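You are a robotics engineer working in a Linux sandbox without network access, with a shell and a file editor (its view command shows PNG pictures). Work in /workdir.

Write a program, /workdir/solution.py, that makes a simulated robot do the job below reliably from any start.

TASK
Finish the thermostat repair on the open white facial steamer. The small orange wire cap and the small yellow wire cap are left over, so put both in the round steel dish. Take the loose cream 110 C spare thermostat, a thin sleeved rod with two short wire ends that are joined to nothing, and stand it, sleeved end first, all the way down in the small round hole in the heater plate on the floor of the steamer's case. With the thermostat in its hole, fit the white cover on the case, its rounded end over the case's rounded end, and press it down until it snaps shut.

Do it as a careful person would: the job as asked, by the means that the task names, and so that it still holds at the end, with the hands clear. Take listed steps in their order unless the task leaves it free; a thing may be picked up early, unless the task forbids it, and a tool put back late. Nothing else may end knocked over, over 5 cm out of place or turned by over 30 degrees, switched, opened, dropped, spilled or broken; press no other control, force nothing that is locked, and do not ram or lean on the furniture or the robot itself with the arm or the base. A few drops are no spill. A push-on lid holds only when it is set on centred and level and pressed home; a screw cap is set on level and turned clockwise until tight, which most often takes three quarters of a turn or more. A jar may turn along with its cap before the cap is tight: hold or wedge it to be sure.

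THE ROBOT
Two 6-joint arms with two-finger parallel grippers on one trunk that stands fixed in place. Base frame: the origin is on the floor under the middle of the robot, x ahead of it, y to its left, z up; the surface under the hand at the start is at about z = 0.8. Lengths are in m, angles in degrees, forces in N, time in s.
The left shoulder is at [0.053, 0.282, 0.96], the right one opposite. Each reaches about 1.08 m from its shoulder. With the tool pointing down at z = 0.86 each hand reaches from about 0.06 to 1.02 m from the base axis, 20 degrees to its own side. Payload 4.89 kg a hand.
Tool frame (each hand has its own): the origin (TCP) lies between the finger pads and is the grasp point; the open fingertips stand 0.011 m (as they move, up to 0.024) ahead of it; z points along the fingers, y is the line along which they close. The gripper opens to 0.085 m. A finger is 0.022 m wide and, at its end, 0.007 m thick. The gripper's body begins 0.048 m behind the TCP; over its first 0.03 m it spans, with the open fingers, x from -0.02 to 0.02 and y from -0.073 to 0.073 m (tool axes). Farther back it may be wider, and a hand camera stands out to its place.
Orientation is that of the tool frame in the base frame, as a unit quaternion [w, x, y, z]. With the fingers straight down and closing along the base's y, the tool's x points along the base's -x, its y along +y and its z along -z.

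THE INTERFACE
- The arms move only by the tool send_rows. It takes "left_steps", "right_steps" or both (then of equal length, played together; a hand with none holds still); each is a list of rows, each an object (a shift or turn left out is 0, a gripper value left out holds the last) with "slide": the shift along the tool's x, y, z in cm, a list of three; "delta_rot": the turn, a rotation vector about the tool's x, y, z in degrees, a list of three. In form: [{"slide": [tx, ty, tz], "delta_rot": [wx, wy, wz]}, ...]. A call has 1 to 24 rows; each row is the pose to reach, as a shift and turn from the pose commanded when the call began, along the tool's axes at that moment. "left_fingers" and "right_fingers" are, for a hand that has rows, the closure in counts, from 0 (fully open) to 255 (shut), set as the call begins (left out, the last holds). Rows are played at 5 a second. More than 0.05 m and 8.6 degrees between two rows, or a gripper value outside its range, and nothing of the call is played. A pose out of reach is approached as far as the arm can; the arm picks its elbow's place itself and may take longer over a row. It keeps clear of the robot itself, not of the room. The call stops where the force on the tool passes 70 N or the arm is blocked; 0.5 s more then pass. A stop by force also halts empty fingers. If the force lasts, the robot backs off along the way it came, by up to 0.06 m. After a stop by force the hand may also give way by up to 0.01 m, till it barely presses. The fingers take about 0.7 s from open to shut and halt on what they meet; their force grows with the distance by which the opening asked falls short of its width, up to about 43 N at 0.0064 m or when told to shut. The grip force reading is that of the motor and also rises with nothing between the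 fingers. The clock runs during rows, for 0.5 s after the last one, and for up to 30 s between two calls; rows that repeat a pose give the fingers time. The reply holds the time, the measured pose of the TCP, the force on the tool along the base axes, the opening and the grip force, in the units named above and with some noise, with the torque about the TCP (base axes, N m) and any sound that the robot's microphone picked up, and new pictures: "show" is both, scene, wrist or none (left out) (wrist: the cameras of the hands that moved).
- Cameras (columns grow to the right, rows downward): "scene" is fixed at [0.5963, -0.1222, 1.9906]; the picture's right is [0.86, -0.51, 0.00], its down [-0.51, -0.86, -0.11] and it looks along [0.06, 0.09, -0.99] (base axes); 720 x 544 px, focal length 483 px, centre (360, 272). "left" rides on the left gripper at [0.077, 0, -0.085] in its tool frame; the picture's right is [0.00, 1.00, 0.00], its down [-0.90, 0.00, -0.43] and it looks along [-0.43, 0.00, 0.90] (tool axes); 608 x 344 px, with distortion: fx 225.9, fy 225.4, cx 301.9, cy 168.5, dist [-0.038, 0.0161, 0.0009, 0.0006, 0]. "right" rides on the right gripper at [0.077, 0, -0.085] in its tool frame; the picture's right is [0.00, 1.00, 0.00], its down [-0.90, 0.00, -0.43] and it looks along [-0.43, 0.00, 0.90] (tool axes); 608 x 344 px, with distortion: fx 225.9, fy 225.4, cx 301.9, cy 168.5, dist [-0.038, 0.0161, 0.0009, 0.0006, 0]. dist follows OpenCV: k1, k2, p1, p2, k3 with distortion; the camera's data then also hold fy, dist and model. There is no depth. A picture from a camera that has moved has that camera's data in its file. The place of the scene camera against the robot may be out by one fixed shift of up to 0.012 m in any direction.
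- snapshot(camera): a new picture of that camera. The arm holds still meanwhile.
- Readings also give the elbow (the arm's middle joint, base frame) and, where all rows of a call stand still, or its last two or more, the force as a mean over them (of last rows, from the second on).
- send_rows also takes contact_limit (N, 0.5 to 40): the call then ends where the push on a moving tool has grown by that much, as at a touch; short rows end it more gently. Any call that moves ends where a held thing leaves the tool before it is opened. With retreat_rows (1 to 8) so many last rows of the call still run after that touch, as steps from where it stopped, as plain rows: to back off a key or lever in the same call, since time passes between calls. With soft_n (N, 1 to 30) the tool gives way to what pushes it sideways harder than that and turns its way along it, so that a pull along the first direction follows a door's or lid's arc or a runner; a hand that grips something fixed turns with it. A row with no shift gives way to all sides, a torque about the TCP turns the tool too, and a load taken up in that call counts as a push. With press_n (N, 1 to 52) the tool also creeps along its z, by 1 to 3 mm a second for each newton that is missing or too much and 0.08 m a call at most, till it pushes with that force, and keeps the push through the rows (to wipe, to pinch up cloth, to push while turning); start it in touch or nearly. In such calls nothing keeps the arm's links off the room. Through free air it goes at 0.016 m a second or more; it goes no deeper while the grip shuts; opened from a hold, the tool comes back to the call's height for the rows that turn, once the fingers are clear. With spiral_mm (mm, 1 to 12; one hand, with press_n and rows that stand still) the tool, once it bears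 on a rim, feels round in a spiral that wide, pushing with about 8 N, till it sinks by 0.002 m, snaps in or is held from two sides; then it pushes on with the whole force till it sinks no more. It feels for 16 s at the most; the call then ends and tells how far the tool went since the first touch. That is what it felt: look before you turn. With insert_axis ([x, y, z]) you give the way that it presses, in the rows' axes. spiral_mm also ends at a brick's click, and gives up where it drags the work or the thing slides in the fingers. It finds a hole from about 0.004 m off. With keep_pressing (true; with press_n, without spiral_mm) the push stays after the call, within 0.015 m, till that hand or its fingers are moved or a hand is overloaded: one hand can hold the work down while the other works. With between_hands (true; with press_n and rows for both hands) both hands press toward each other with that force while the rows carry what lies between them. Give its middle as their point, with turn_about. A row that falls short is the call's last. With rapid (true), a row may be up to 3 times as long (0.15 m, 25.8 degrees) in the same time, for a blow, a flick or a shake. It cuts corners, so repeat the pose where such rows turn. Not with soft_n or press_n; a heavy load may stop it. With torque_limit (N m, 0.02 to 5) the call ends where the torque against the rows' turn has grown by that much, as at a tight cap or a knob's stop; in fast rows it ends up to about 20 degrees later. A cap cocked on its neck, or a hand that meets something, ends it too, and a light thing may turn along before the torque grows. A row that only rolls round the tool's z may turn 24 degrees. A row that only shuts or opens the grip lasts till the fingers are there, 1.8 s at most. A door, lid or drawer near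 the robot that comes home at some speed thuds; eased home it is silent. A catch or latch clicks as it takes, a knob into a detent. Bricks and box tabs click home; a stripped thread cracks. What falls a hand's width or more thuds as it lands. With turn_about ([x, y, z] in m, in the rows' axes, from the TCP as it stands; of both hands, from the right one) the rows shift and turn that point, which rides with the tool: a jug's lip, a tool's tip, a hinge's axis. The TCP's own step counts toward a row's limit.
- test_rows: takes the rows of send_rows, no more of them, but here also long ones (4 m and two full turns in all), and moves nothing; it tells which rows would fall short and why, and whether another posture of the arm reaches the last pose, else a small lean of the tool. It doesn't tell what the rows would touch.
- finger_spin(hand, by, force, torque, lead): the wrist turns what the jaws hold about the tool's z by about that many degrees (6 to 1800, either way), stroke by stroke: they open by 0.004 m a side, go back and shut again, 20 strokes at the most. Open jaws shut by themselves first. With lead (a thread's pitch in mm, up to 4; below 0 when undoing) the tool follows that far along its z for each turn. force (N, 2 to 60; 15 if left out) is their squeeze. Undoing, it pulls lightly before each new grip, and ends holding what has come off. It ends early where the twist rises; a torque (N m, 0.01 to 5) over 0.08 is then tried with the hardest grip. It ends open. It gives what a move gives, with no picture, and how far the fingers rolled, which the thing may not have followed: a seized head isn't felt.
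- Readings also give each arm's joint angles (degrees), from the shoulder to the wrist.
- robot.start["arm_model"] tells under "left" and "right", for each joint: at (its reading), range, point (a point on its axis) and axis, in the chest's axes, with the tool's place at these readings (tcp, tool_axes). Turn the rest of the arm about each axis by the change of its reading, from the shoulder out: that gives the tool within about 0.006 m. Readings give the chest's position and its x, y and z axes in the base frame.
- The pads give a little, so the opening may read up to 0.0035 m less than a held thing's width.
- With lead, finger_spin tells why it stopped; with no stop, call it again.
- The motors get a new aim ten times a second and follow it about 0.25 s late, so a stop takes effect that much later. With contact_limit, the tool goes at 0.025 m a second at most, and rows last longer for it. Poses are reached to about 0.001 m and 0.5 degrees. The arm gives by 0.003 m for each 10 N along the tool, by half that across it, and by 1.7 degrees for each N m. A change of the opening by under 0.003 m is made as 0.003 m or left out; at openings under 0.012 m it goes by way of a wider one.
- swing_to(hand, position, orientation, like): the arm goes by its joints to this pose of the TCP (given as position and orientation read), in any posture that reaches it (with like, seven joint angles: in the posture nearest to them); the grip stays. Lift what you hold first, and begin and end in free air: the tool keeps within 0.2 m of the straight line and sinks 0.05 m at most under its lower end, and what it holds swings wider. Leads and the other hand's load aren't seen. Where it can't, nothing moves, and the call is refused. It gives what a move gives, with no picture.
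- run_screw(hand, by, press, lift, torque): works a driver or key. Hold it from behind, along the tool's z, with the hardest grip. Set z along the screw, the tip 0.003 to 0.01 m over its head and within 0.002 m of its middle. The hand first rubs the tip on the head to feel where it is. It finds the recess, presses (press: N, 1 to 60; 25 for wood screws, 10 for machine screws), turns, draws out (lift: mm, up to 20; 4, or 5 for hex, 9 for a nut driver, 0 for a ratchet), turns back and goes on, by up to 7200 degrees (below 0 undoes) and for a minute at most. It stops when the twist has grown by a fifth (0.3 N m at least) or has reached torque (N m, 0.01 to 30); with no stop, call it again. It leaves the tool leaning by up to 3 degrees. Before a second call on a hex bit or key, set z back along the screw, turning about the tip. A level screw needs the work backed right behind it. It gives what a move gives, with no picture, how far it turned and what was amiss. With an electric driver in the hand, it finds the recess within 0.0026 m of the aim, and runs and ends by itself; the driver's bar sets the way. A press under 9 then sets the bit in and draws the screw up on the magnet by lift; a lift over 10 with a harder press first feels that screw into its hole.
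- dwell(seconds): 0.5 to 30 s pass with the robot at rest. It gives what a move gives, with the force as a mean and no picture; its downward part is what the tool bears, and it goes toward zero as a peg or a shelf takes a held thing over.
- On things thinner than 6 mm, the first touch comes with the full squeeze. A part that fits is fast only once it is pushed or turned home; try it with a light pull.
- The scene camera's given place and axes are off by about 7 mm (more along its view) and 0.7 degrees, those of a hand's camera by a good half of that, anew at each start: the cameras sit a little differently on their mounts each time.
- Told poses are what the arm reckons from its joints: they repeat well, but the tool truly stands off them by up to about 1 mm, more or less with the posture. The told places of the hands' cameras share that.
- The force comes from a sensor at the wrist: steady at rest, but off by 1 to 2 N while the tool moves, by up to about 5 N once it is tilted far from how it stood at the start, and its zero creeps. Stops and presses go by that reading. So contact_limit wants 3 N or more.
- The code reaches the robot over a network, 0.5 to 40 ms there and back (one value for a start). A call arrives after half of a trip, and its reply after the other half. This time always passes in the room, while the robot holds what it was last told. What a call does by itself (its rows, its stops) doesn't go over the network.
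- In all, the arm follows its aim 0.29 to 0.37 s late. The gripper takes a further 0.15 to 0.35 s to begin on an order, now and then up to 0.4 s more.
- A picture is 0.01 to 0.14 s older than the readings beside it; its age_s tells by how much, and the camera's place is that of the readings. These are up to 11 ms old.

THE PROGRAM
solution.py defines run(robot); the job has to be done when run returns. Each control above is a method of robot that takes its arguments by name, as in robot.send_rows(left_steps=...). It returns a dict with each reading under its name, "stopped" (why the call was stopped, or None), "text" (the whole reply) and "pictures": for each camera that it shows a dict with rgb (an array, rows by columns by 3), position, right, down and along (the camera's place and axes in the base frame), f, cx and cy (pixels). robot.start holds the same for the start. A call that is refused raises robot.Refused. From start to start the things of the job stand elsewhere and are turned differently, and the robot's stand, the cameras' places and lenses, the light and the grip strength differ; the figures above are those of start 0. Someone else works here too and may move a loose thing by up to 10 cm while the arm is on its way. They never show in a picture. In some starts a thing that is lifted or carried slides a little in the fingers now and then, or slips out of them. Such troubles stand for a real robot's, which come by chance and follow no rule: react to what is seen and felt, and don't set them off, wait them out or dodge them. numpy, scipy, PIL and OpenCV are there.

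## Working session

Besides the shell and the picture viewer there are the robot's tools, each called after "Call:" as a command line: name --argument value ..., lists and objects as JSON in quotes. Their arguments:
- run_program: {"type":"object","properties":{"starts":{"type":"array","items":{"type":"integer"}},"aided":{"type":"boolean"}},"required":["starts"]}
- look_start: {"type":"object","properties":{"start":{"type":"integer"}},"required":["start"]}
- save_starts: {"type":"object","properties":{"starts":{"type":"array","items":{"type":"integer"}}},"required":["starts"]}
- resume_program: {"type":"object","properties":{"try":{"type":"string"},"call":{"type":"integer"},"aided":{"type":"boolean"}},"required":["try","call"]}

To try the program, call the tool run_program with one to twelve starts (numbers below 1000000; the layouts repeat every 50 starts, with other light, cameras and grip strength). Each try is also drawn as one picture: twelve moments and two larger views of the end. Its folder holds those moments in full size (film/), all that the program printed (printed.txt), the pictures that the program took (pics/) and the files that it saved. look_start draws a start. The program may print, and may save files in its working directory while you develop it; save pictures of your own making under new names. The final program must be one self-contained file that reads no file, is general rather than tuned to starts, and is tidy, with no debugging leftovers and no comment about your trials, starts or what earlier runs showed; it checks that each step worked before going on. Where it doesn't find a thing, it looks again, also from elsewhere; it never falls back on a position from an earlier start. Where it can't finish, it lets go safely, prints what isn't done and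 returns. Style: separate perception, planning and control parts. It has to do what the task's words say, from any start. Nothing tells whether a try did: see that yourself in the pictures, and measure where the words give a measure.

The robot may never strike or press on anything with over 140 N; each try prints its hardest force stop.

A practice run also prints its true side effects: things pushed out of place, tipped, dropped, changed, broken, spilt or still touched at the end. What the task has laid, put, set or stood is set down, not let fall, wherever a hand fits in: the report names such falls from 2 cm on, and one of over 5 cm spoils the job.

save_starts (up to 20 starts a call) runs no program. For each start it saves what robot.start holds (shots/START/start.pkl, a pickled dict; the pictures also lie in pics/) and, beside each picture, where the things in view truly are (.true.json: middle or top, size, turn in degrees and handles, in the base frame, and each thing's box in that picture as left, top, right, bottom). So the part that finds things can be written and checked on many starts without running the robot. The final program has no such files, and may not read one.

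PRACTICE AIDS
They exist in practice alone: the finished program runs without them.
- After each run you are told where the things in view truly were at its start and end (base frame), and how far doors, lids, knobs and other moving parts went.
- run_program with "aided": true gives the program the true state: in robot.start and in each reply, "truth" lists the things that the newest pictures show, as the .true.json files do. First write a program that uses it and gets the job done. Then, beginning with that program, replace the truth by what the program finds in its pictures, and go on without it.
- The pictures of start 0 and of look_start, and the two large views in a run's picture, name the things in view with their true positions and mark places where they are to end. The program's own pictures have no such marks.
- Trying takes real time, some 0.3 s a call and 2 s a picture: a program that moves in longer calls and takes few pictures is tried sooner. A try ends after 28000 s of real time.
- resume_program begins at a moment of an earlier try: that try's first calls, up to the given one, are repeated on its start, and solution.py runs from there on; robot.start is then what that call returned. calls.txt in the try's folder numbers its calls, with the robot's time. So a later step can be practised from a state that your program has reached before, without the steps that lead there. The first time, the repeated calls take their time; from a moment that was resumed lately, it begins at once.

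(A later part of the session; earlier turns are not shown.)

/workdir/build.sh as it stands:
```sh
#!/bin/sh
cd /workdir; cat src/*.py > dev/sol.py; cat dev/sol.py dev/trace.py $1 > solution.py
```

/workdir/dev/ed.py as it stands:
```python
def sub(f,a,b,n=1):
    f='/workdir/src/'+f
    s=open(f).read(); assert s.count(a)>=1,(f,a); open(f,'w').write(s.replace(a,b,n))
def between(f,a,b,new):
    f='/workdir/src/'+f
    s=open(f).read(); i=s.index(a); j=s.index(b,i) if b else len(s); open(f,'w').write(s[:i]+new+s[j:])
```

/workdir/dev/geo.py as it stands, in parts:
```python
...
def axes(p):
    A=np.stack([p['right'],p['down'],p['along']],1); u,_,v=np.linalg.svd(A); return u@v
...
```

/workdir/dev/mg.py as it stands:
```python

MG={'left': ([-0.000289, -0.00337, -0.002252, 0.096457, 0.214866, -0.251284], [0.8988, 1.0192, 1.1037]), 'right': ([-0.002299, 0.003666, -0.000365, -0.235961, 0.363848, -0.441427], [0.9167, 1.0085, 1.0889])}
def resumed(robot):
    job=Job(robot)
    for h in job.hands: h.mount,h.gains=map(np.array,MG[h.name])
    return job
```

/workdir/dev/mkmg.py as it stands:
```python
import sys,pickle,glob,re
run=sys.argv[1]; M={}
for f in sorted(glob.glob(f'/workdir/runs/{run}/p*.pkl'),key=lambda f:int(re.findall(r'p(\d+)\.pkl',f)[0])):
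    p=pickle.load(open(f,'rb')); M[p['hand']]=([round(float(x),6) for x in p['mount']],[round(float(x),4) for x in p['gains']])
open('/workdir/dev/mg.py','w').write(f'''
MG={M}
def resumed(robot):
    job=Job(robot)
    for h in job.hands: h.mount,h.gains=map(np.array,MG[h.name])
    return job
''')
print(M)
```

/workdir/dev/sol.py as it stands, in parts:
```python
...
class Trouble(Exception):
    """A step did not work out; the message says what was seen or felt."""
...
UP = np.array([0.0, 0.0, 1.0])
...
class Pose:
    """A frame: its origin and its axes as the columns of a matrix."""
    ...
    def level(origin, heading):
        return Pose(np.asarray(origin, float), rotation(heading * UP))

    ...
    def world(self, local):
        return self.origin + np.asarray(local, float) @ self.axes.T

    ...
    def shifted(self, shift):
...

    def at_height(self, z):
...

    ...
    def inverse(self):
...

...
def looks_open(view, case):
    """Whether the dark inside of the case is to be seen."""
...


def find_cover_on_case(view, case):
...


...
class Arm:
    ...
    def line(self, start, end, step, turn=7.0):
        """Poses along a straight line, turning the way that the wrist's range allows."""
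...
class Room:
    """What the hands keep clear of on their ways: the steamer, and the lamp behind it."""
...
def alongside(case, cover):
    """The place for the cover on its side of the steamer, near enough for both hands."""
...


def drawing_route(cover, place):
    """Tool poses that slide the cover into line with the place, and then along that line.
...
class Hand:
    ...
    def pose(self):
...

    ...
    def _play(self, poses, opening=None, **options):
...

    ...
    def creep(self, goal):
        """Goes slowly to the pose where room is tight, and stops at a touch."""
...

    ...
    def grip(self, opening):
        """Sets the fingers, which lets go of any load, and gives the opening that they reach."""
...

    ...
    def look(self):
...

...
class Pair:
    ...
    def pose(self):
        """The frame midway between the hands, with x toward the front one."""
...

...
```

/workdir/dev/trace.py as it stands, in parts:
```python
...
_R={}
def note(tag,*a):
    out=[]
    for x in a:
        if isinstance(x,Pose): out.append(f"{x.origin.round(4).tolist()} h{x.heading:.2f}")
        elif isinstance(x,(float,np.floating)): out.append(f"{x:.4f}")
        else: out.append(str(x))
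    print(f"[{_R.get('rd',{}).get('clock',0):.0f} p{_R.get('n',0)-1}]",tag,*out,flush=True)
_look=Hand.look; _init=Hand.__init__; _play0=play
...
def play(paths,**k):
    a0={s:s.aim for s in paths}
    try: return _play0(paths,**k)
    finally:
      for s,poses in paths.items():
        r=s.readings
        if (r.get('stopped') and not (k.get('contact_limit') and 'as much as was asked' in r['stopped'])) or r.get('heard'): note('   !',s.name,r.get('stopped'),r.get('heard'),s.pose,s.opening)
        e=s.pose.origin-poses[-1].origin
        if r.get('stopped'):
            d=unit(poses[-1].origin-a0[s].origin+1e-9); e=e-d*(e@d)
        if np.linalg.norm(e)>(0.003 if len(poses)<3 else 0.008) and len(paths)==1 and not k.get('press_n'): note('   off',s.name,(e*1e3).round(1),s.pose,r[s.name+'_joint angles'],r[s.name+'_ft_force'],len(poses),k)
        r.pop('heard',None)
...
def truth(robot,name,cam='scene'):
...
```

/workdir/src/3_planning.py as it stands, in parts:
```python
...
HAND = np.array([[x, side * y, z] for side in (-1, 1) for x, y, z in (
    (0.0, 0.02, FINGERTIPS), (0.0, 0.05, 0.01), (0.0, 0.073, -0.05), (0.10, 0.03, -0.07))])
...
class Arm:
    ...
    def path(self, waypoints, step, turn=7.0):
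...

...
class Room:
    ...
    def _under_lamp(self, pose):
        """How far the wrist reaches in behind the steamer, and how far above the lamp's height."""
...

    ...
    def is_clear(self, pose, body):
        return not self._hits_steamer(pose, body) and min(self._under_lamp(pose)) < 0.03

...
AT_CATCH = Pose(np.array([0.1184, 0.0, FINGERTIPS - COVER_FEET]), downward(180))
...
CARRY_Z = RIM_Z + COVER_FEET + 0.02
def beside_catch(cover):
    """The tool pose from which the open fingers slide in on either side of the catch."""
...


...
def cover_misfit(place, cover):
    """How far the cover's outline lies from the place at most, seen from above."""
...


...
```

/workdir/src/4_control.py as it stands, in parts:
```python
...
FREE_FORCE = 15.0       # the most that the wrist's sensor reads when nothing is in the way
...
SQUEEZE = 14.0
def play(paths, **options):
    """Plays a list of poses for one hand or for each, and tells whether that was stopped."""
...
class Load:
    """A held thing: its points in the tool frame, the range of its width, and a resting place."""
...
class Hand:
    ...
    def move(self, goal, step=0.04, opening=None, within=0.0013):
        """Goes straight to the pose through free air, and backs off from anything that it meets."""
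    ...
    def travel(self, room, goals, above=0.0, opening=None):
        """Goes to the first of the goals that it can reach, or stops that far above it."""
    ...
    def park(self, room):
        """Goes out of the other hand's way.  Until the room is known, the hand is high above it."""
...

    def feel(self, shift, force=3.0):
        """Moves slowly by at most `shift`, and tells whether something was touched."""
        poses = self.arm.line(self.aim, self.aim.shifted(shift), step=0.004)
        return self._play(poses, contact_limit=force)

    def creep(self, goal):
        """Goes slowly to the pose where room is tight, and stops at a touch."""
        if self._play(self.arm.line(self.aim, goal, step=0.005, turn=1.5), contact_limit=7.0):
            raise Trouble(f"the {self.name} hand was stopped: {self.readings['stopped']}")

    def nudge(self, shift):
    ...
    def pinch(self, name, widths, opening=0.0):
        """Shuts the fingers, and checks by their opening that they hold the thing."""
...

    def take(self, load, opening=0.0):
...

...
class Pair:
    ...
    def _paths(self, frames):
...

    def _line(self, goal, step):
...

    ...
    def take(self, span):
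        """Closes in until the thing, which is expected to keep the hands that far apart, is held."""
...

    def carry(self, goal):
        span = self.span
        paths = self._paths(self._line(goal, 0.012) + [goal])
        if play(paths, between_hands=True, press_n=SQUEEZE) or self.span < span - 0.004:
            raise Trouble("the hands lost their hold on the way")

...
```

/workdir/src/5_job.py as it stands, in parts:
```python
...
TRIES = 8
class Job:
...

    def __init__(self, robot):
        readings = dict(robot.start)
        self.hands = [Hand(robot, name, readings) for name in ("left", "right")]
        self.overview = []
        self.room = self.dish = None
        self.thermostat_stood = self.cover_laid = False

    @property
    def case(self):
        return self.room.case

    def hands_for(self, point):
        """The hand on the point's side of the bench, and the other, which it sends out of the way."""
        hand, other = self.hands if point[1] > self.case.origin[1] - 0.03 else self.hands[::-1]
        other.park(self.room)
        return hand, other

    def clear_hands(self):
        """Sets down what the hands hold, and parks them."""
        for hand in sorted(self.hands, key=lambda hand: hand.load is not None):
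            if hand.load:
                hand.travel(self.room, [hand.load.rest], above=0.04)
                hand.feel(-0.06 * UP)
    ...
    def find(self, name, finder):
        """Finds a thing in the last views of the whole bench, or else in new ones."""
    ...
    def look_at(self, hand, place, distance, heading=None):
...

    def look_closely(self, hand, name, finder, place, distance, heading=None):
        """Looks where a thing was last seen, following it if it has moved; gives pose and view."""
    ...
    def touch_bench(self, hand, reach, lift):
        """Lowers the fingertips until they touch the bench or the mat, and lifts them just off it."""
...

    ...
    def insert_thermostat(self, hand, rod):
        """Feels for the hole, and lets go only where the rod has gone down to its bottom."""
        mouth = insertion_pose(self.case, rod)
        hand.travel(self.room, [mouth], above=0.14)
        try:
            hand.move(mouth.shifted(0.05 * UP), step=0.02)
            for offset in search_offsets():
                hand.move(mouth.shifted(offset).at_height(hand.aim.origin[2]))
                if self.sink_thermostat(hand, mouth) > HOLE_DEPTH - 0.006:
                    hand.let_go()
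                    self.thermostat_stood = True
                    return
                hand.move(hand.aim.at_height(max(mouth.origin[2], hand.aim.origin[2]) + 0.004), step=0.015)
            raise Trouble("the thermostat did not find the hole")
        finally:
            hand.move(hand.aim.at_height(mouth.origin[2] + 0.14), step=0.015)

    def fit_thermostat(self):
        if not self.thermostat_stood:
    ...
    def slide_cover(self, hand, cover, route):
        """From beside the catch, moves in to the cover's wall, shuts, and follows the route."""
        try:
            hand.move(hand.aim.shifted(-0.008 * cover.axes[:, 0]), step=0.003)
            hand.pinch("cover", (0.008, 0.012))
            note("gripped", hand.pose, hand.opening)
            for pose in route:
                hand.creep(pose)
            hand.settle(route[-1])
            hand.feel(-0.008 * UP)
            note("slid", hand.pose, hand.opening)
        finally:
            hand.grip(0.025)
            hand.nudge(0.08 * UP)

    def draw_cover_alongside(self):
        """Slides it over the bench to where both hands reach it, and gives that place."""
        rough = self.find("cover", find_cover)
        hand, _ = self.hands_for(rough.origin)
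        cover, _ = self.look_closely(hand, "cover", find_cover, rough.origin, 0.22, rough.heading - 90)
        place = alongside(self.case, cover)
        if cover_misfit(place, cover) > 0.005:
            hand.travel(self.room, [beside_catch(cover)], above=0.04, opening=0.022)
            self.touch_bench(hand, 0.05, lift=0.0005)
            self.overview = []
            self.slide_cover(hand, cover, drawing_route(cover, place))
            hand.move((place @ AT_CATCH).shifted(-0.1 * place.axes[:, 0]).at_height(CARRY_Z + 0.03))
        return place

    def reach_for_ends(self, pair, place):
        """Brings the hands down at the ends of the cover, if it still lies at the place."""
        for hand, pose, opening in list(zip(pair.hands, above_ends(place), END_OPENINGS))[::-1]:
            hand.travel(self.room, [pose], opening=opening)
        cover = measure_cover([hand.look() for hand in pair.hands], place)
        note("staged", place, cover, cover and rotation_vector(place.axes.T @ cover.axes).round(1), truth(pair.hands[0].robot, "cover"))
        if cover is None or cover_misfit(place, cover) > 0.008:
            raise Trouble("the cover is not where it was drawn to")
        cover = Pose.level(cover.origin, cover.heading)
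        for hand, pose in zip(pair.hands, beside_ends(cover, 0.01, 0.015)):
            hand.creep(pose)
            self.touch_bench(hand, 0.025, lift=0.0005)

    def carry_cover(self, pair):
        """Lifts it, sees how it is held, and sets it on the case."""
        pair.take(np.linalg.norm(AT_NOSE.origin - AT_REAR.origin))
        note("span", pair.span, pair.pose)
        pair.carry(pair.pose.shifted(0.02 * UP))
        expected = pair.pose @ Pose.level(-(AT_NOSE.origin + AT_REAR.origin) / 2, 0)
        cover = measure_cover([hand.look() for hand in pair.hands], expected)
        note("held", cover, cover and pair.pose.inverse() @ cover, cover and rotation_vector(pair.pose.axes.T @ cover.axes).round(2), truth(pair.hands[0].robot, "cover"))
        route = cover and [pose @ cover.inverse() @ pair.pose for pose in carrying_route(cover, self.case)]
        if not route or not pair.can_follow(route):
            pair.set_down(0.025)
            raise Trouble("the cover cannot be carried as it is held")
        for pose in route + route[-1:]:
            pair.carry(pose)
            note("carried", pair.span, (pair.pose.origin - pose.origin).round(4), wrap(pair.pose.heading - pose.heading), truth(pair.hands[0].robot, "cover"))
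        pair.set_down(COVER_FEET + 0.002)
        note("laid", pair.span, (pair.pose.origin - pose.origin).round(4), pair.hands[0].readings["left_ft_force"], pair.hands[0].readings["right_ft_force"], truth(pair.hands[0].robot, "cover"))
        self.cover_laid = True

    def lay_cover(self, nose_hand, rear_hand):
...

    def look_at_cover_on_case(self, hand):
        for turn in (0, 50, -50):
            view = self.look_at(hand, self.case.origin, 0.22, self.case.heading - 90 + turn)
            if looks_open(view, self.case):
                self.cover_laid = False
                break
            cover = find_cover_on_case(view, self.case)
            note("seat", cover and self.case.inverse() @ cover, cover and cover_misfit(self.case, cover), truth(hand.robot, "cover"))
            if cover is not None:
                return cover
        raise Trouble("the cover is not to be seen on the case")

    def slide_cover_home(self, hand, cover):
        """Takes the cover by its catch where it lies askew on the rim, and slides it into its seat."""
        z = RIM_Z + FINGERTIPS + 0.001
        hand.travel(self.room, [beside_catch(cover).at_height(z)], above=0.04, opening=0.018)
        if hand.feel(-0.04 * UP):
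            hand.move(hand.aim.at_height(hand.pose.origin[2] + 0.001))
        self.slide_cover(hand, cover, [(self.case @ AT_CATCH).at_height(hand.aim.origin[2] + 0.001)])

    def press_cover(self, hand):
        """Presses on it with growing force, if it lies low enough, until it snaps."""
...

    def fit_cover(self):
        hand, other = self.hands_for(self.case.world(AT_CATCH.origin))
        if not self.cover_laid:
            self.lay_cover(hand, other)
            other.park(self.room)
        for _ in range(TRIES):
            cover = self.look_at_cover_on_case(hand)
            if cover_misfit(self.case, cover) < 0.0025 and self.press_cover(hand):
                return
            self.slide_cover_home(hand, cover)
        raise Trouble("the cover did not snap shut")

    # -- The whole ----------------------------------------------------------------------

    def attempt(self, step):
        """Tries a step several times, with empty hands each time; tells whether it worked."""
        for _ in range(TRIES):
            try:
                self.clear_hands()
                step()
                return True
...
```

Call:
resume_program --try "036_start37" --call 260 --aided true

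```text
start 37: the program ran to its end; ended at 399 s after 14 calls; force stops 0; side effects: none; picture: runs/038_start37/film.png
truly, at the start (base frame, m): wire cap middle [0.944, 0.317, 0.81], turned 96.0 degrees; steel parts dish middle [0.414, 0.083, 0.821], turned -3.0 degrees; wire cap middle [0.952, 0.277, 0.81], turned 79.0 degrees; spare thermostat middle [0.451, -0.15, 0.804], turned 90.0 degrees; facial steamer middle [0.695, -0.007, 0.875], turned -90.0 degrees; heat knob middle [0.595, -0.024, 0.889], turned to 35.0 degrees (shut -35.0, open 35.0); steam nozzle middle [0.695, -0.25, 0.87], turned to 0.0 degrees (shut 0.0, open 90.0); steamer power switch middle [0.592, 0.031, 0.884], turned to -25.0 degrees (shut -25.0, open 25.0); wired thermostat middle [0.646, -0.032, 0.844], turned 177.0 degrees; thermostat lead middle [0.664, -0.004, 0.861]; red wire splice middle [0.705, 0.002, 0.882], turned 106.0 degrees; red wire middle [0.696, 0.04, 0.884]; blue wire middle [0.711, 0.064, 0.871]; heater wire middle [0.712, 0.048, 0.857]; insulating tape middle [0.755, 0.195, 0.814], turned -70.0 degrees; insulating tape middle [0.7, 0.335, 0.814], turned 50.0 degrees
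truly, at the end (base frame, m): wire cap middle [0.421, 0.099, 0.819], turned 62.0 degrees; steel parts dish middle [0.414, 0.083, 0.821], turned -3.0 degrees; wire cap middle [0.405, 0.069, 0.819], turned 63.0 degrees; spare thermostat middle [0.723, 0.01, 0.85], turned -169.0 degrees; facial steamer middle [0.695, -0.007, 0.875], turned -90.0 degrees; arm set screw middle [0.691, -0.041, 0.886], turned to 0.0 degrees (shut 0.0, open 540.0); red wire splice middle [0.707, 0.001, 0.882], turned 106.0 degrees; red wire middle [0.697, 0.04, 0.884]; white switch lead middle [0.655, 0.063, 0.9]; white lamp lead middle [0.669, 0.076, 0.881]; blue wire middle [0.711, 0.064, 0.871]; thermostat lead middle [0.666, -0.006, 0.861]; front strap screw middle [0.671, -0.048, 0.86], turned to 0.0 degrees (shut 0.0, open 540.0); rear strap screw middle [0.719, -0.048, 0.86], turned to 0.0 degrees (shut 0.0, open 540.0); heater wire middle [0.712, 0.048, 0.857]; heat knob middle [0.595, -0.024, 0.889], turned to 35.0 degrees (shut -35.0, open 35.0)
truly, parts that move: heat knob turns from -35 (shut) to 35 (open) degrees: 35 at the start, 35 to 35 on the way, 35 at the end; steam nozzle turns from 0 (shut) to 90 (open) degrees: 0 at the start, 0 to 0 on the way, 0 at the end; steamer power switch turns from -25 (shut) to 25 (open) degrees: -25 at the start, -25 to -25 on the way, -25 at the end; fuse test button slides from 0 (shut) to 2 (open) mm: -0 at the start, -0 to -0 on the way, -0 at the end; breaker test button slides from 0 (shut) to 2 (open) mm: -0 at the start, -0 to -0 on the way, -0 at the end; outlet breaker turns from -25 (shut) to 25 (open) degrees: 25 at the start, 25 to 25 on the way, 25 at the end; work lamp switch turns from -25 (shut) to 25 (open) degrees: 25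 at the start, 25 to 25 on the way, 25 at the end; soldering station dial turns from 0 (shut) to 270 (open) degrees: 0 at the start, 0 to 0 on the way, 0 at the end
[361 p-1] start 0.2551 [0.8656, -0.1748, 0.9905] h91.53 [0.5, 13.9, 0.5] [1.4, -13.8, -1.9] [([0.865, -0.173, 0.982], -89.0, 1, [0.964, 1.0])]
[371 p-1] plain6 0.2548 [0.694, -0.0127, 0.9904] h91.35 [0.2, 12.8, 1.3] [1.9, -14.1, -1.6] [([0.694, -0.01, 0.982], -89.0, 0, [0.965, 0.999])]
[380 p-1] plain6 0.2549 [0.8655, -0.1746, 0.9904] h91.48 [0.6, 13.3, 1.2] [0.8, -13.4, -1.5] [([0.865, -0.172, 0.982], -89.0, 1, [0.964, 1.0])]
[385 p-1] plain12 0.2549 [0.694, -0.0121, 0.9904] h91.30 [-0.5, 13.5, 0.5] [2.0, -14.0, -1.3] [([0.694, -0.01, 0.981], -89.0, 1, [0.964, 0.999])]
[390 p-1] plain12 0.2550 [0.865, -0.1745, 0.99] h91.35 [-0.4, 13.6, 1.2] [1.3, -12.6, -0.9] [([0.865, -0.172, 0.981], -89.0, 1, [0.963, 0.999])]
[399 p-1]    ! left None thud [0.6942, 0.0099, 0.9915] h-88.47 0.0405
[399 p-1] bh6 0.0439 [0.6944, -0.0121, 0.9914] h90.65 [-0.5, 12.7, 1.4] [2.6, -13.5, -1.2] [([0.834, -0.151, 0.819], -88.0, 1, [0.8, 0.837])]
clock: 399.4
left_position: [0.6942, 0.0099, 0.9915]
left_orientation: [0.213, 0.682, -0.664, 0.219]
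left_ft_force: [-0.5, 12.7, 1.4]
left_wrist_torque: [-1.46, -0.02, -0.15]
left_gripper_width: 0.0405
left_grasp_force: 0.1
left_joint angles: [11.9, 30.2, 0.0, 83.2, 122.9, 55.5, 106.3]
left_elbow: [0.2671, 0.3689, 1.327]
right_position: [0.6947, -0.034, 0.9913]
right_orientation: [-0.218, 0.667, 0.68, 0.212]
right_ft_force: [2.6, -13.5, -1.2]
right_wrist_torque: [1.62, 0.24, 0.23]
right_gripper_width: 0.0503
right_grasp_force: 0.1
right_joint angles: [9.8, 29.5, 0.0, 83.2, 118.6, 55.0, 100.4]
```

```bash
cd /workdir; grep -n -B3 -A8 "stopped" runs/036_start48/printed.txt | cut -c1-300 | head -50; echo; grep -n -B6 -A4 "70 N\|force on the tool" runs/036_start26/printed.txt runs/036_start1/printed.txt | cut -c1-330 | sed 's/runs.036_start//' | head -70
```

```text
37-[255 p36] close cover [0.9006, -0.4761, 0.809] h97.98
38-[269 p36] bench [0.8841, -0.3533, 0.8235] h98.03
39-[273 p36] gripped [0.8847, -0.3612, 0.8236] h98.03 0.0100
40:Trouble: the right hand was stopped: stopped in row 21 (right hand): the force on the tool changed by as much as was asked; the commanded pose now lies on the row's line, as far along as the tool got.
41-[299 p37] close steamer [0.6949, -0.058, 0.945] h89.92
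42-[336 p47] found cover [0.8669, -0.2719, 0.809] h91.78
43-[343 p48] close cover [0.8661, -0.271, 0.809] h91.86
44-Trouble: the right hand has no way to its goal.
45-[354 p49] close steamer [0.6951, -0.0577, 0.945] h89.92
46-[354 p49] found cover [0.8669, -0.2719, 0.809] h91.78
47-[366 p50] close cover [0.8661, -0.2712, 0.809] h91.88
48-Trouble: the right hand has no way to its goal.

26/printed.txt-6-[96 p25] found wire cap [0.9011, 0.2265, 0.809] h171.56
26/printed.txt-7-[102 p26] close wire cap [0.8944, 0.2667, 0.807] h-173.63
26/printed.txt-8-[111 p26] bench [0.8937, 0.2673, 0.8289] h-173.58
26/printed.txt-9-[113 p26] gripped [0.8943, 0.2666, 0.83] h-173.58 0.0096
26/printed.txt-10-[122 p27] close dish [0.2703, 0.2245, 0.842] h0.10
26/printed.txt-11-[122 p27] area 0.0000
26/printed.txt:12:[128 p27]    ! left stopped in row 12 (left hand): the force on the tool passed its limit at 70 N (the readings are from after the stop); the commanded pose is now the measured one None [0.2741, 0.2411, 0.8399] h164.94 0.0096
26/printed.txt-13-[128 p27] down [0.2741, 0.2411, 0.8399] h164.94 0.0096
26/printed.txt-14-[130 p28] found wire cap [0.9011, 0.2265, 0.809] h171.56
26/printed.txt-15-[138 p29] close wire cap [0.9025, 0.2265, 0.807] h168.26
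26/printed.txt-16-[147 p29] bench [0.902, 0.2265, 0.8288] h168.52
26/printed.txt-17-[150 p29] gripped [0.9019, 0.2267, 0.8299] h168.52 0.0096
26/printed.txt-18-[158 p30] close dish [0.2703, 0.2245, 0.842] h-0.40
26/printed.txt-19-[158 p30] area 0.9204
26/printed.txt:20:[167 p30]    ! left stopped in row 12 (left hand): the force on the tool passed its limit at 70 N (the readings are from after the stop); the commanded pose is now the measured one None [0.2663, 0.2074, 0.8401] h165.07 0.0096
26/printed.txt-21-[167 p30] down [0.2663, 0.2074, 0.8401] h165.07 0.0096
26/printed.txt-22-[171 p32] close dish [0.2702, 0.2245, 0.842] h0.19
26/printed.txt-23-[171 p32] area 1.8778
26/printed.txt-24-Done: put both wire caps in the dish.
--
1/printed.txt-6-[103 p28] found wire cap [0.9022, 0.2766, 0.8096] h172.27
1/printed.txt-7-[110 p29] close wire cap [0.8944, 0.3176, 0.807] h-174.05
1/printed.txt-8-[119 p29] bench [0.8941, 0.3181, 0.8294] h-174.04
1/printed.txt-9-[122 p29] gripped [0.894, 0.3179, 0.8305] h-174.04 0.0096
1/printed.txt-10-[130 p30] close dish [0.2925, 0.2341, 0.842] h-0.70
1/printed.txt-11-[130 p30] area 0.0000
1/printed.txt:12:[137 p30]    ! left stopped in row 12 (left hand): the force on the tool passed its limit at 70 N (the readings are from after the stop); the commanded pose is now the measured one None [0.2956, 0.2508, 0.8392] h168.07 0.0096
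1/printed.txt-13-[137 p30] down [0.2956, 0.2508, 0.8392] h168.07 0.0096
1/printed.txt-14-[138 p31] found wire cap [0.9022, 0.2766, 0.8096] h172.27
1/printed.txt-15-[147 p32] close wire cap [0.9022, 0.2774, 0.807] h168.49
1/printed.txt-16-[158 p32] bench [0.903, 0.2777, 0.8292] h168.41
```

```bash
cd /workdir && awk '$2>268 && $2<296' runs/036_start48/calls.txt | tr '\n' ';'; python3 dev/mkmg.py 036_start48 >/dev/null; cat > dev/x.py <<'EOF'

def run(robot):
    job=resumed(robot); L,R=job.hands
    case=Pose.level([0.6949,-0.058,0.945],89.92); job.room=Room(case)
    cover=Pose.level([0.9006,-0.4761,0.809],97.98)
    place=alongside(case,cover); route=drawing_route(cover,place)
    note('start',R.pose,R.opening,R.readings['right_ft_force'])
    R.creep(route[0]); R.creep(route[1])
    poses=R.arm.line(R.aim,route[2],0.005,1.5)
    note('n',len(poses))
    R._play(poses[:-10],contact_limit=7.0); note('a',R.pose,R.readings['right_ft_force'],R.readings['right_wrist_torque'])
    for p in poses[-10:]:
        R._play([p]); note('b',R.pose,(R.pose.origin-p.origin).round(4),R.readings['right_ft_force'],R.readings['right_wrist_torque'],truth(robot,'cover'))
        if np.linalg.norm(R.readings['right_ft_force'])>8: R.look(); break
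EOF
./build.sh "dev/mg.py dev/x.py"
```

```text
200 269.0 s send_rows;201 270.0 s send_rows;202 271.5 s send_rows;203 272.9 s send_rows;204 273.9 s send_rows;205 275.5 s send_rows;206 281.0 s send_rows;207 285.6 s send_rows;208 286.8 s send_rows;209 288.8 s send_rows;210 293.3 s send_rows;211 293.3 s test_rows;
```

Call:
resume_program --try "036_start48" --call 203 --aided true

```text
start 48: the program ran to its end; ended at 291 s after 21 calls; force stops 0; side effects: steamer/cap is still touched; picture: runs/039_start48/film.png
truly, at the start (base frame, m): wire cap middle [0.944, 0.266, 0.81], turned 96.0 degrees; steel parts dish middle [0.424, 0.23, 0.821], turned 89.0 degrees; wire cap middle [0.952, 0.227, 0.81], turned 79.0 degrees; spare thermostat middle [0.451, -0.2, 0.804], turned 90.0 degrees; facial steamer middle [0.695, -0.058, 0.875], turned -90.0 degrees; steam nozzle middle [0.695, -0.3, 0.87], turned to 0.0 degrees (shut 0.0, open 90.0); white switch lead middle [0.655, 0.013, 0.9]; steamer power switch middle [0.592, -0.019, 0.884], turned to -25.0 degrees (shut -25.0, open 25.0); white lamp lead middle [0.669, 0.026, 0.881]; red wire middle [0.696, -0.01, 0.884]; heat knob middle [0.595, -0.074, 0.889], turned to 35.0 degrees (shut -35.0, open 35.0); blue wire middle [0.711, 0.014, 0.871]; brown wire middle [0.669, 0.005, 0.851]; red wire splice middle [0.705, -0.048, 0.882], turned 106.0 degrees; heater wire middle [0.712, -0.002, 0.857]; thermostat lead middle [0.649, -0.03, 0.842]
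truly, at the end (base frame, m): wire cap middle [0.42, 0.213, 0.819], turned 82.0 degrees; steel parts dish middle [0.424, 0.23, 0.821], turned 89.0 degrees; wire cap middle [0.424, 0.247, 0.819], turned 81.0 degrees; spare thermostat middle [0.724, -0.04, 0.85], turned -169.0 degrees; facial steamer middle [0.695, -0.058, 0.875], turned -90.0 degrees; bit screwdriver middle [0.879, -0.08, 0.817], turned 104.0 degrees; steamer cover middle [0.867, -0.273, 0.816], turned -88.0 degrees; soldering station dial middle [0.965, -0.27, 0.839], turned to 0.0 degrees (shut 0.0, open 270.0); red wire splice middle [0.708, -0.049, 0.882], turned 107.0 degrees; soldering station middle [1.025, -0.27, 0.853], turned -90.0 degrees; soldering station cord middle [1.061, -0.082, 0.811]; thermostat lead middle [0.667, -0.056, 0.861]; soldering iron middle [1.025, -0.264, 0.898], turned 0.0 degrees; wired thermostat middle [0.651, -0.085, 0.844], turned 179.0 degrees; red wire middle [0.698, -0.011, 0.884]; brown wire splice middle [0.671, -0.036, 0.842], turned 20.0 degrees
truly, parts that move: steam nozzle turns from 0 (shut) to 90 (open) degrees: 0 at the start, 0 to 0 on the way, 0 at the end; steamer power switch turns from -25 (shut) to 25 (open) degrees: -25 at the start, -25 to -25 on the way, -25 at the end; heat knob turns from -35 (shut) to 35 (open) degrees: 35 at the start, 35 to 35 on the way, 35 at the end; fuse test button slides from 0 (shut) to 2 (open) mm: -0 at the start, -0 to -0 on the way, -0 at the end; outlet breaker turns from -25 (shut) to 25 (open) degrees: 25 at the start, 25 to 25 on the way, 25 at the end; work lamp switch turns from -25 (shut) to 25 (open) degrees: 25 at the start, 25 to 25 on the way, 25 at the end; soldering station dial turns from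 0 (shut) to 270 (open) degrees: 0 at the start, 0 to 0 on the way, 0 at the end
[273 p-1] start [0.8848, -0.3612, 0.8235] h98.03 0.0100 [0.0, 0.5, 0.1]
[276 p-1] n 45
[284 p-1] a [0.8638, -0.1877, 0.8329] h91.78 [0.1, 0.0, 0.4] [-0.04, 0.03, -0.01]
[285 p-1] b [0.8639, -0.1822, 0.8328] h91.78 [0.0007 0.     0.0009] [-0.4, -0.3, 1.2] [-0.1, -0.01, -0.05] [([0.869, -0.303, 0.816], -88.0, 0, [0.8, 0.832])]
[286 p-1] b [0.8634, -0.1772, 0.833] h91.70 [0.0004 0.0001 0.0011] [0.3, 0.2, -0.3] [-0.08, 0.05, -0.04] [([0.868, -0.298, 0.816], -88.0, 0, [0.8, 0.832])]
[286 p-1] b [0.8631, -0.1723, 0.8329] h91.78 [0.0003 0.0001 0.001 ] [-0.1, 0.4, 0.0] [-0.13, 0.02, -0.02] [([0.868, -0.293, 0.816], -88.0, 0, [0.8, 0.832])]
[287 p-1] b [0.8633, -0.1671, 0.833] h91.78 [0.0006 0.0004 0.0011] [0.0, 0.5, -0.1] [-0.15, 0.01, 0.0] [([0.868, -0.288, 0.816], -88.0, 0, [0.8, 0.832])]
[288 p-1] b [0.8625, -0.1626, 0.8329] h91.78 [-0.     -0.0001  0.001 ] [-0.3, -0.2, 0.7] [0.0, -0.03, -0.01] [([0.867, -0.284, 0.816], -88.0, 0, [0.8, 0.832])]
[289 p-1] b [0.8628, -0.1578, 0.8331] h91.78 [ 0.0004 -0.0002  0.0012] [-0.1, -0.5, 0.8] [-0.05, -0.02, -0.01] [([0.867, -0.279, 0.816], -88.0, 0, [0.8, 0.832])]
[290 p-1] b [0.8627, -0.1527, 0.833] h91.78 [ 0.0005 -0.      0.0011] [0.0, 0.0, 0.8] [-0.05, 0.02, -0.01] [([0.867, -0.273, 0.816], -88.0, 0, [0.8, 0.832])]
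[291 p-1]    off right [ 0.7 -3.9  0.9] [0.8627, -0.1516, 0.8328] h91.62 [8.9, 57.6, 0.0, 49.2, 106.9, 88.3, 97.1] [-0.2, -8.5, 0.3] 1 {}
[291 p-1] b [0.8627, -0.1516, 0.8328] h91.62 [ 0.0007 -0.0039  0.0009] [-0.2, -8.5, 0.3] [-0.21, 0.03, 0.03] [([0.867, -0.273, 0.816], -88.0, 0, [0.8, 0.832])]
```

```bash
cd /workdir && cat > dev/x.py <<'EOF'

def run(robot):
    job=resumed(robot); L,R=job.hands
    case=Pose.level([0.6949,-0.058,0.945],89.92); job.room=Room(case)
    cover=Pose.level([0.9006,-0.4761,0.809],97.98)
    place=alongside(case,cover); route=drawing_route(cover,place)
    def st(t): note(t,R.pose,R.opening,R.readings['right_grasp_force'],R.readings['right_ft_force'],R.readings['right_wrist_torque'],truth(robot,'cover'))
    st('start'); R.look()
    R.creep(route[0]); st('up'); R.look()
    R.creep(route[1]); st('line'); R.look()
    poses=R.arm.line(R.aim,route[2],0.005,1.5)
    for k in range(0,35,7):
        R._play(poses[k:k+7],contact_limit=7.0); st('a')
    R.look()
EOF
./build.sh "dev/mg.py dev/x.py"
```

```text
(no output)
```

Call:
resume_program --try "036_start48" --call 203 --aided true

```text
start 48: the program ran to its end; ended at 286 s after 19 calls; force stops 0; side effects: steamer/cap is still touched; picture: runs/040_start48/film.png
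truly, at the start (base frame, m): wire cap middle [0.944, 0.266, 0.81], turned 96.0 degrees; steel parts dish middle [0.424, 0.23, 0.821], turned 89.0 degrees; wire cap middle [0.952, 0.227, 0.81], turned 79.0 degrees; spare thermostat middle [0.451, -0.2, 0.804], turned 90.0 degrees; facial steamer middle [0.695, -0.058, 0.875], turned -90.0 degrees; steam nozzle middle [0.695, -0.3, 0.87], turned to 0.0 degrees (shut 0.0, open 90.0); white switch lead middle [0.655, 0.013, 0.9]; steamer power switch middle [0.592, -0.019, 0.884], turned to -25.0 degrees (shut -25.0, open 25.0); white lamp lead middle [0.669, 0.026, 0.881]; red wire middle [0.696, -0.01, 0.884]; heat knob middle [0.595, -0.074, 0.889], turned to 35.0 degrees (shut -35.0, open 35.0); blue wire middle [0.711, 0.014, 0.871]; brown wire middle [0.669, 0.005, 0.851]; red wire splice middle [0.705, -0.048, 0.882], turned 106.0 degrees; heater wire middle [0.712, -0.002, 0.857]; thermostat lead middle [0.649, -0.03, 0.842]
truly, at the end (base frame, m): wire cap middle [0.42, 0.213, 0.819], turned 82.0 degrees; steel parts dish middle [0.424, 0.23, 0.821], turned 89.0 degrees; wire cap middle [0.424, 0.247, 0.819], turned 81.0 degrees; facial steamer middle [0.695, -0.058, 0.875], turned -90.0 degrees; bit screwdriver middle [0.879, -0.08, 0.817], turned 104.0 degrees; soldering station dial middle [0.965, -0.27, 0.839], turned to 0.0 degrees (shut 0.0, open 270.0); steamer cover middle [0.869, -0.307, 0.821], turned -88.0 degrees; soldering station middle [1.025, -0.27, 0.853], turned -90.0 degrees; soldering iron middle [1.025, -0.264, 0.898], turned 0.0 degrees; steam nozzle middle [0.695, -0.3, 0.87], turned to 0.0 degrees (shut 0.0, open 90.0); red wire splice middle [0.708, -0.049, 0.882], turned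 107.0 degrees; soldering station cord middle [1.061, -0.082, 0.811]; wired thermostat middle [0.651, -0.085, 0.844], turned 179.0 degrees; thermostat lead middle [0.667, -0.056, 0.861]; brown wire splice middle [0.671, -0.036, 0.842], turned 20.0 degrees; red wire middle [0.698, -0.011, 0.884]
truly, parts that move: steam nozzle turns from 0 (shut) to 90 (open) degrees: 0 at the start, 0 to 0 on the way, 0 at the end; steamer power switch turns from -25 (shut) to 25 (open) degrees: -25 at the start, -25 to -25 on the way, -25 at the end; heat knob turns from -35 (shut) to 35 (open) degrees: 35 at the start, 35 to 35 on the way, 35 at the end; soldering station dial turns from 0 (shut) to 270 (open) degrees: 0 at the start, 0 to 0 on the way, 0 at the end
[273 p-1] start [0.8848, -0.3612, 0.8235] h98.03 0.0100 36.5000 [0.0, 0.5, 0.1] [-0.13, 0.01, 0.03] [([0.902, -0.481, 0.816], -82.0, 0, [0.8, 0.832])]
[274 p0] up [0.8844, -0.3597, 0.8317] h98.11 0.0100 36.2000 [0.6, 1.0, -0.2] [-0.15, 0.09, 0.02] [([0.902, -0.479, 0.82], -82.0, 2, [0.8, 0.84])]
[276 p1] line [0.8694, -0.36, 0.8323] h91.78 0.0100 35.7000 [0.2, 0.6, -0.8] [0.06, 0.03, -0.01] [([0.874, -0.48, 0.821], -88.0, 2, [0.802, 0.84])]
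[278 p2] a [0.8681, -0.3253, 0.8325] h91.78 0.0100 35.3000 [0.2, 0.2, -0.6] [0.12, 0.02, -0.02] [([0.873, -0.445, 0.821], -88.0, 2, [0.802, 0.841])]
[280 p2] a [0.8674, -0.2906, 0.832] h91.78 0.0100 36.1000 [-0.2, -0.2, -0.9] [0.17, -0.03, -0.02] [([0.872, -0.411, 0.821], -88.0, 2, [0.801, 0.84])]
[282 p2] a [0.8659, -0.2562, 0.8324] h91.78 0.0100 36.4000 [-0.4, 0.7, -0.9] [0.05, -0.06, -0.02] [([0.871, -0.376, 0.821], -88.0, 2, [0.802, 0.841])]
[284 p2] a [0.8648, -0.2214, 0.833] h91.78 0.0100 35.8000 [-0.1, 0.2, -1.1] [0.11, -0.02, -0.02] [([0.87, -0.342, 0.822], -88.0, 2, [0.802, 0.841])]
[286 p2] a [0.8638, -0.1869, 0.8327] h91.78 0.0100 35.8000 [-0.1, 0.3, -0.8] [0.1, 0.0, -0.02] [([0.869, -0.307, 0.821], -88.0, 2, [0.802, 0.841])]
```

```bash
cd /workdir && cat dev/ed.py && cp -r src src_old5 && python3 - <<'EOF'
import sys; sys.path.insert(0,'dev')
from ed import sub, between
sub('4_control.py','''self.aim.shifted(shift), step=0.004)''','''self.aim.shifted(shift), step=0.002)''')
sub('4_control.py','''        """Goes slowly to the pose where room is tight, and stops at a touch."""
        if self._play(self.arm.line(self.aim, goal, step=0.005, turn=1.5), contact_limit=7.0):
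            raise Trouble(f"the {self.name} hand was stopped: {self.readings['stopped']}")
''','''        """Goes slowly to the pose where room is tight, and backs off from anything that it meets."""
        start = self.aim
        if self._play(self.arm.line(start, goal, step=0.005, turn=1.5), contact_limit=7.0):
            self._play(self.arm.line(self.aim, start, step=0.005, turn=1.5)[:8], contact_limit=FREE_FORCE)
            raise Trouble(f"the {self.name} hand met something")
''')
sub('4_control.py','''    @property
    def pose(self):
        """The frame midway''','''    @property
    def squeeze(self):
        front, back = (np.array(hand.readings[hand.name + "_ft_force"]) for hand in self.hands)
        return (front - back) @ self.pose.axes[:, 0] / 2

    @property
    def pose(self):
        """The frame midway''')
sub('4_control.py','''        span = self.span
        paths = self._paths(self._line(goal, 0.012) + [goal])
        if play(paths, between_hands=True, press_n=SQUEEZE) or self.span < span - 0.004:
''','''        """Moves both hands as one, so that their spring keeps up the squeeze."""
        if play(self._paths(self._line(goal, 0.01) + [goal])) or self.squeeze < 0.4 * SQUEEZE:
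''')
sub('3_planning.py','''min(self._under_lamp(pose)) < 0.03''','''min(self._under_lamp(pose)) < 0.04''')
sub('5_job.py','''        self.room = self.dish = None
        self.thermostat_stood = self.cover_laid = False
''','''        self.room = self.dish = self.cover = None
        self.thermostat_stood = False
''')
sub('5_job.py','''            hand.pinch("cover", (0.008, 0.012))
''','''            hand.take(Load("cover", HAND[:1], (0.008, 0.012), hand.aim))
''')
between('5_job.py','''    def draw_cover_alongside(self):''','''    def reach_for_ends(''','''    def draw_cover_alongside(self):
        """Slides it over the bench to where both hands reach it, and gives that place."""
        rough, self.cover = self.cover or self.find("cover", find_cover), None
        hand, _ = self.hands_for(rough.origin)
        cover, _ = self.look_closely(hand, "cover", find_cover, rough.origin, 0.22, rough.heading - 90)
        self.cover = place = alongside(self.case, cover)
        if cover_misfit(place, cover) > 0.005:
            hover = beside_catch(cover).shifted(0.02 * UP)
            above = 0.02 if self.room.is_clear(hover, hand.body) else 0.15
            hand.travel(self.room, [hover], above, opening=0.022)
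            hand.creep(hover)
            self.touch_bench(hand, 0.03, lift=0.0005)
            self.overview = []
            self.slide_cover(hand, cover, drawing_route(cover, place))
            hand.move((place @ AT_CATCH).shifted(-0.1 * place.axes[:, 0]).at_height(CARRY_Z + 0.03))
        return place

''')
sub('5_job.py','''        self.cover_laid = True
''','')
sub('5_job.py','''note("carried", pair.span, ''','''note("carried", pair.span, pair.squeeze, ''')
between('5_job.py','''    def look_at_cover_on_case(''','''    def slide_cover_home(''','''    def look_at_cover_on_case(self, hand):
        """Gives its pose, or None if it is not to be seen there."""
        for turn in (0, 50, -50):
            view = self.look_at(hand, self.case.origin, 0.22, self.case.heading - 90 + turn)
            if looks_open(view, self.case):
                break
            cover = find_cover_on_case(view, self.case)
            note("seat", cover and self.case.inverse() @ cover, cover and cover_misfit(self.case, cover), truth(hand.robot, "cover"))
            if cover is not None:
                return cover
        return None

''')
between('5_job.py','''    def fit_cover(self):''','''    # -- The whole''','''    def fit_cover(self):
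        hand, other = self.hands_for(self.case.world(AT_CATCH.origin))
        if self.look_at_cover_on_case(hand) is None:
            self.lay_cover(hand, other)
            other.park(self.room)
        for _ in range(TRIES):
            cover = self.look_at_cover_on_case(hand)
            if cover is None:
                raise Trouble("the cover is not to be seen on the case")
            if cover_misfit(self.case, cover) < 0.0025 and self.press_cover(hand):
                return
            self.slide_cover_home(hand, cover)
        raise Trouble("the cover did not snap shut")

''')
EOF
sed -n '/def draw_cover_alongside/,/def carry_cover/p' src/5_job.py | head -40; grep -n "def look_at_cover_on_case\|def slide_cover_home\|def reach_for_ends\|# -- The whole" src/5_job.py
```

```text
def sub(f,a,b,n=1):
    f='/workdir/src/'+f
    s=open(f).read(); assert s.count(a)>=1,(f,a); open(f,'w').write(s.replace(a,b,n))
def between(f,a,b,new):
    f='/workdir/src/'+f
    s=open(f).read(); i=s.index(a); j=s.index(b,i) if b else len(s); open(f,'w').write(s[:i]+new+s[j:])
    def draw_cover_alongside(self):
        """Slides it over the bench to where both hands reach it, and gives that place."""
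        rough, self.cover = self.cover or self.find("cover", find_cover), None
        hand, _ = self.hands_for(rough.origin)
        cover, _ = self.look_closely(hand, "cover", find_cover, rough.origin, 0.22, rough.heading - 90)
        self.cover = place = alongside(self.case, cover)
        if cover_misfit(place, cover) > 0.005:
            hover = beside_catch(cover).shifted(0.02 * UP)
            above = 0.02 if self.room.is_clear(hover, hand.body) else 0.15
            hand.travel(self.room, [hover], above, opening=0.022)
            hand.creep(hover)
            self.touch_bench(hand, 0.03, lift=0.0005)
            self.overview = []
            self.slide_cover(hand, cover, drawing_route(cover, place))
            hand.move((place @ AT_CATCH).shifted(-0.1 * place.axes[:, 0]).at_height(CARRY_Z + 0.03))
        return place

    def reach_for_ends(self, pair, place):
        """Brings the hands down at the ends of the cover, if it still lies at the place."""
        for hand, pose, opening in list(zip(pair.hands, above_ends(place), END_OPENINGS))[::-1]:
            hand.travel(self.room, [pose], opening=opening)
        cover = measure_cover([hand.look() for hand in pair.hands], place)
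        note("staged", place, cover, cover and rotation_vector(place.axes.T @ cover.axes).round(1), truth(pair.hands[0].robot, "cover"))
        if cover is None or cover_misfit(place, cover) > 0.008:
            raise Trouble("the cover is not where it was drawn to")
        cover = Pose.level(cover.origin, cover.heading)
        for hand, pose in zip(pair.hands, beside_ends(cover, 0.01, 0.015)):
            hand.creep(pose)
            self.touch_bench(hand, 0.025, lift=0.0005)

    def carry_cover(self, pair):
277:    def reach_for_ends(self, pair, place):
320:    def look_at_cover_on_case(self, hand):
332:    def slide_cover_home(self, hand, cover):
367:    # -- The whole ----------------------------------------------------------------------
```

```bash
cd /workdir && python3 - <<'EOF'
import sys; sys.path.insert(0,'dev')
from ed import sub, between
sub('5_job.py','''        self.cover = place = alongside(self.case, cover)
''','''        self.cover, place = cover, alongside(self.case, cover)
''')
sub('5_job.py','''        finally:
            hand.grip(0.025)
''','''        finally:
            self.cover = hand.aim @ AT_CATCH.inverse()
            hand.grip(0.025)
''')
s=open('dev/trace.py').read()
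s=s.replace("(0.003 if len(poses)<3 else 0.008)","0.008")
s=s.replace("note('   !',s.name,r.get('stopped'),","note('   !',s.name,str(r.get('stopped'))[:110],")
s=s.replace("def note(tag,*a):\n","import os as _os\nQUIET=('rough','found','close','area','bench','down','gripped','sleeve','wires','depth','plain','dark','share','slid','span','carried','rod','staged','held','laid')\ndef note(tag,*a):\n")
s=s.replace("""    print(f"[{_R.get('rd',{}).get('clock',0):.0f} p{_R.get('n',0)-1}]",tag,*out,flush=True)""","""    head=f"[{_R.get('rd',{}).get('clock',0):.0f} p{_R.get('n',0)-1}]"
    with open('log.txt','a') as f: _print(head,tag,*out,file=f)
    if tag not in QUIET: _print(head,tag,*out,flush=True)
_print=print
def print(*a):
    with open('log.txt','a') as f: _print(*a,file=f)
    _print(*a,flush=True)""")
open('dev/trace.py','w').write(s)
EOF
./build.sh && python3 -c "import solution"
```

```text
(no output)
```

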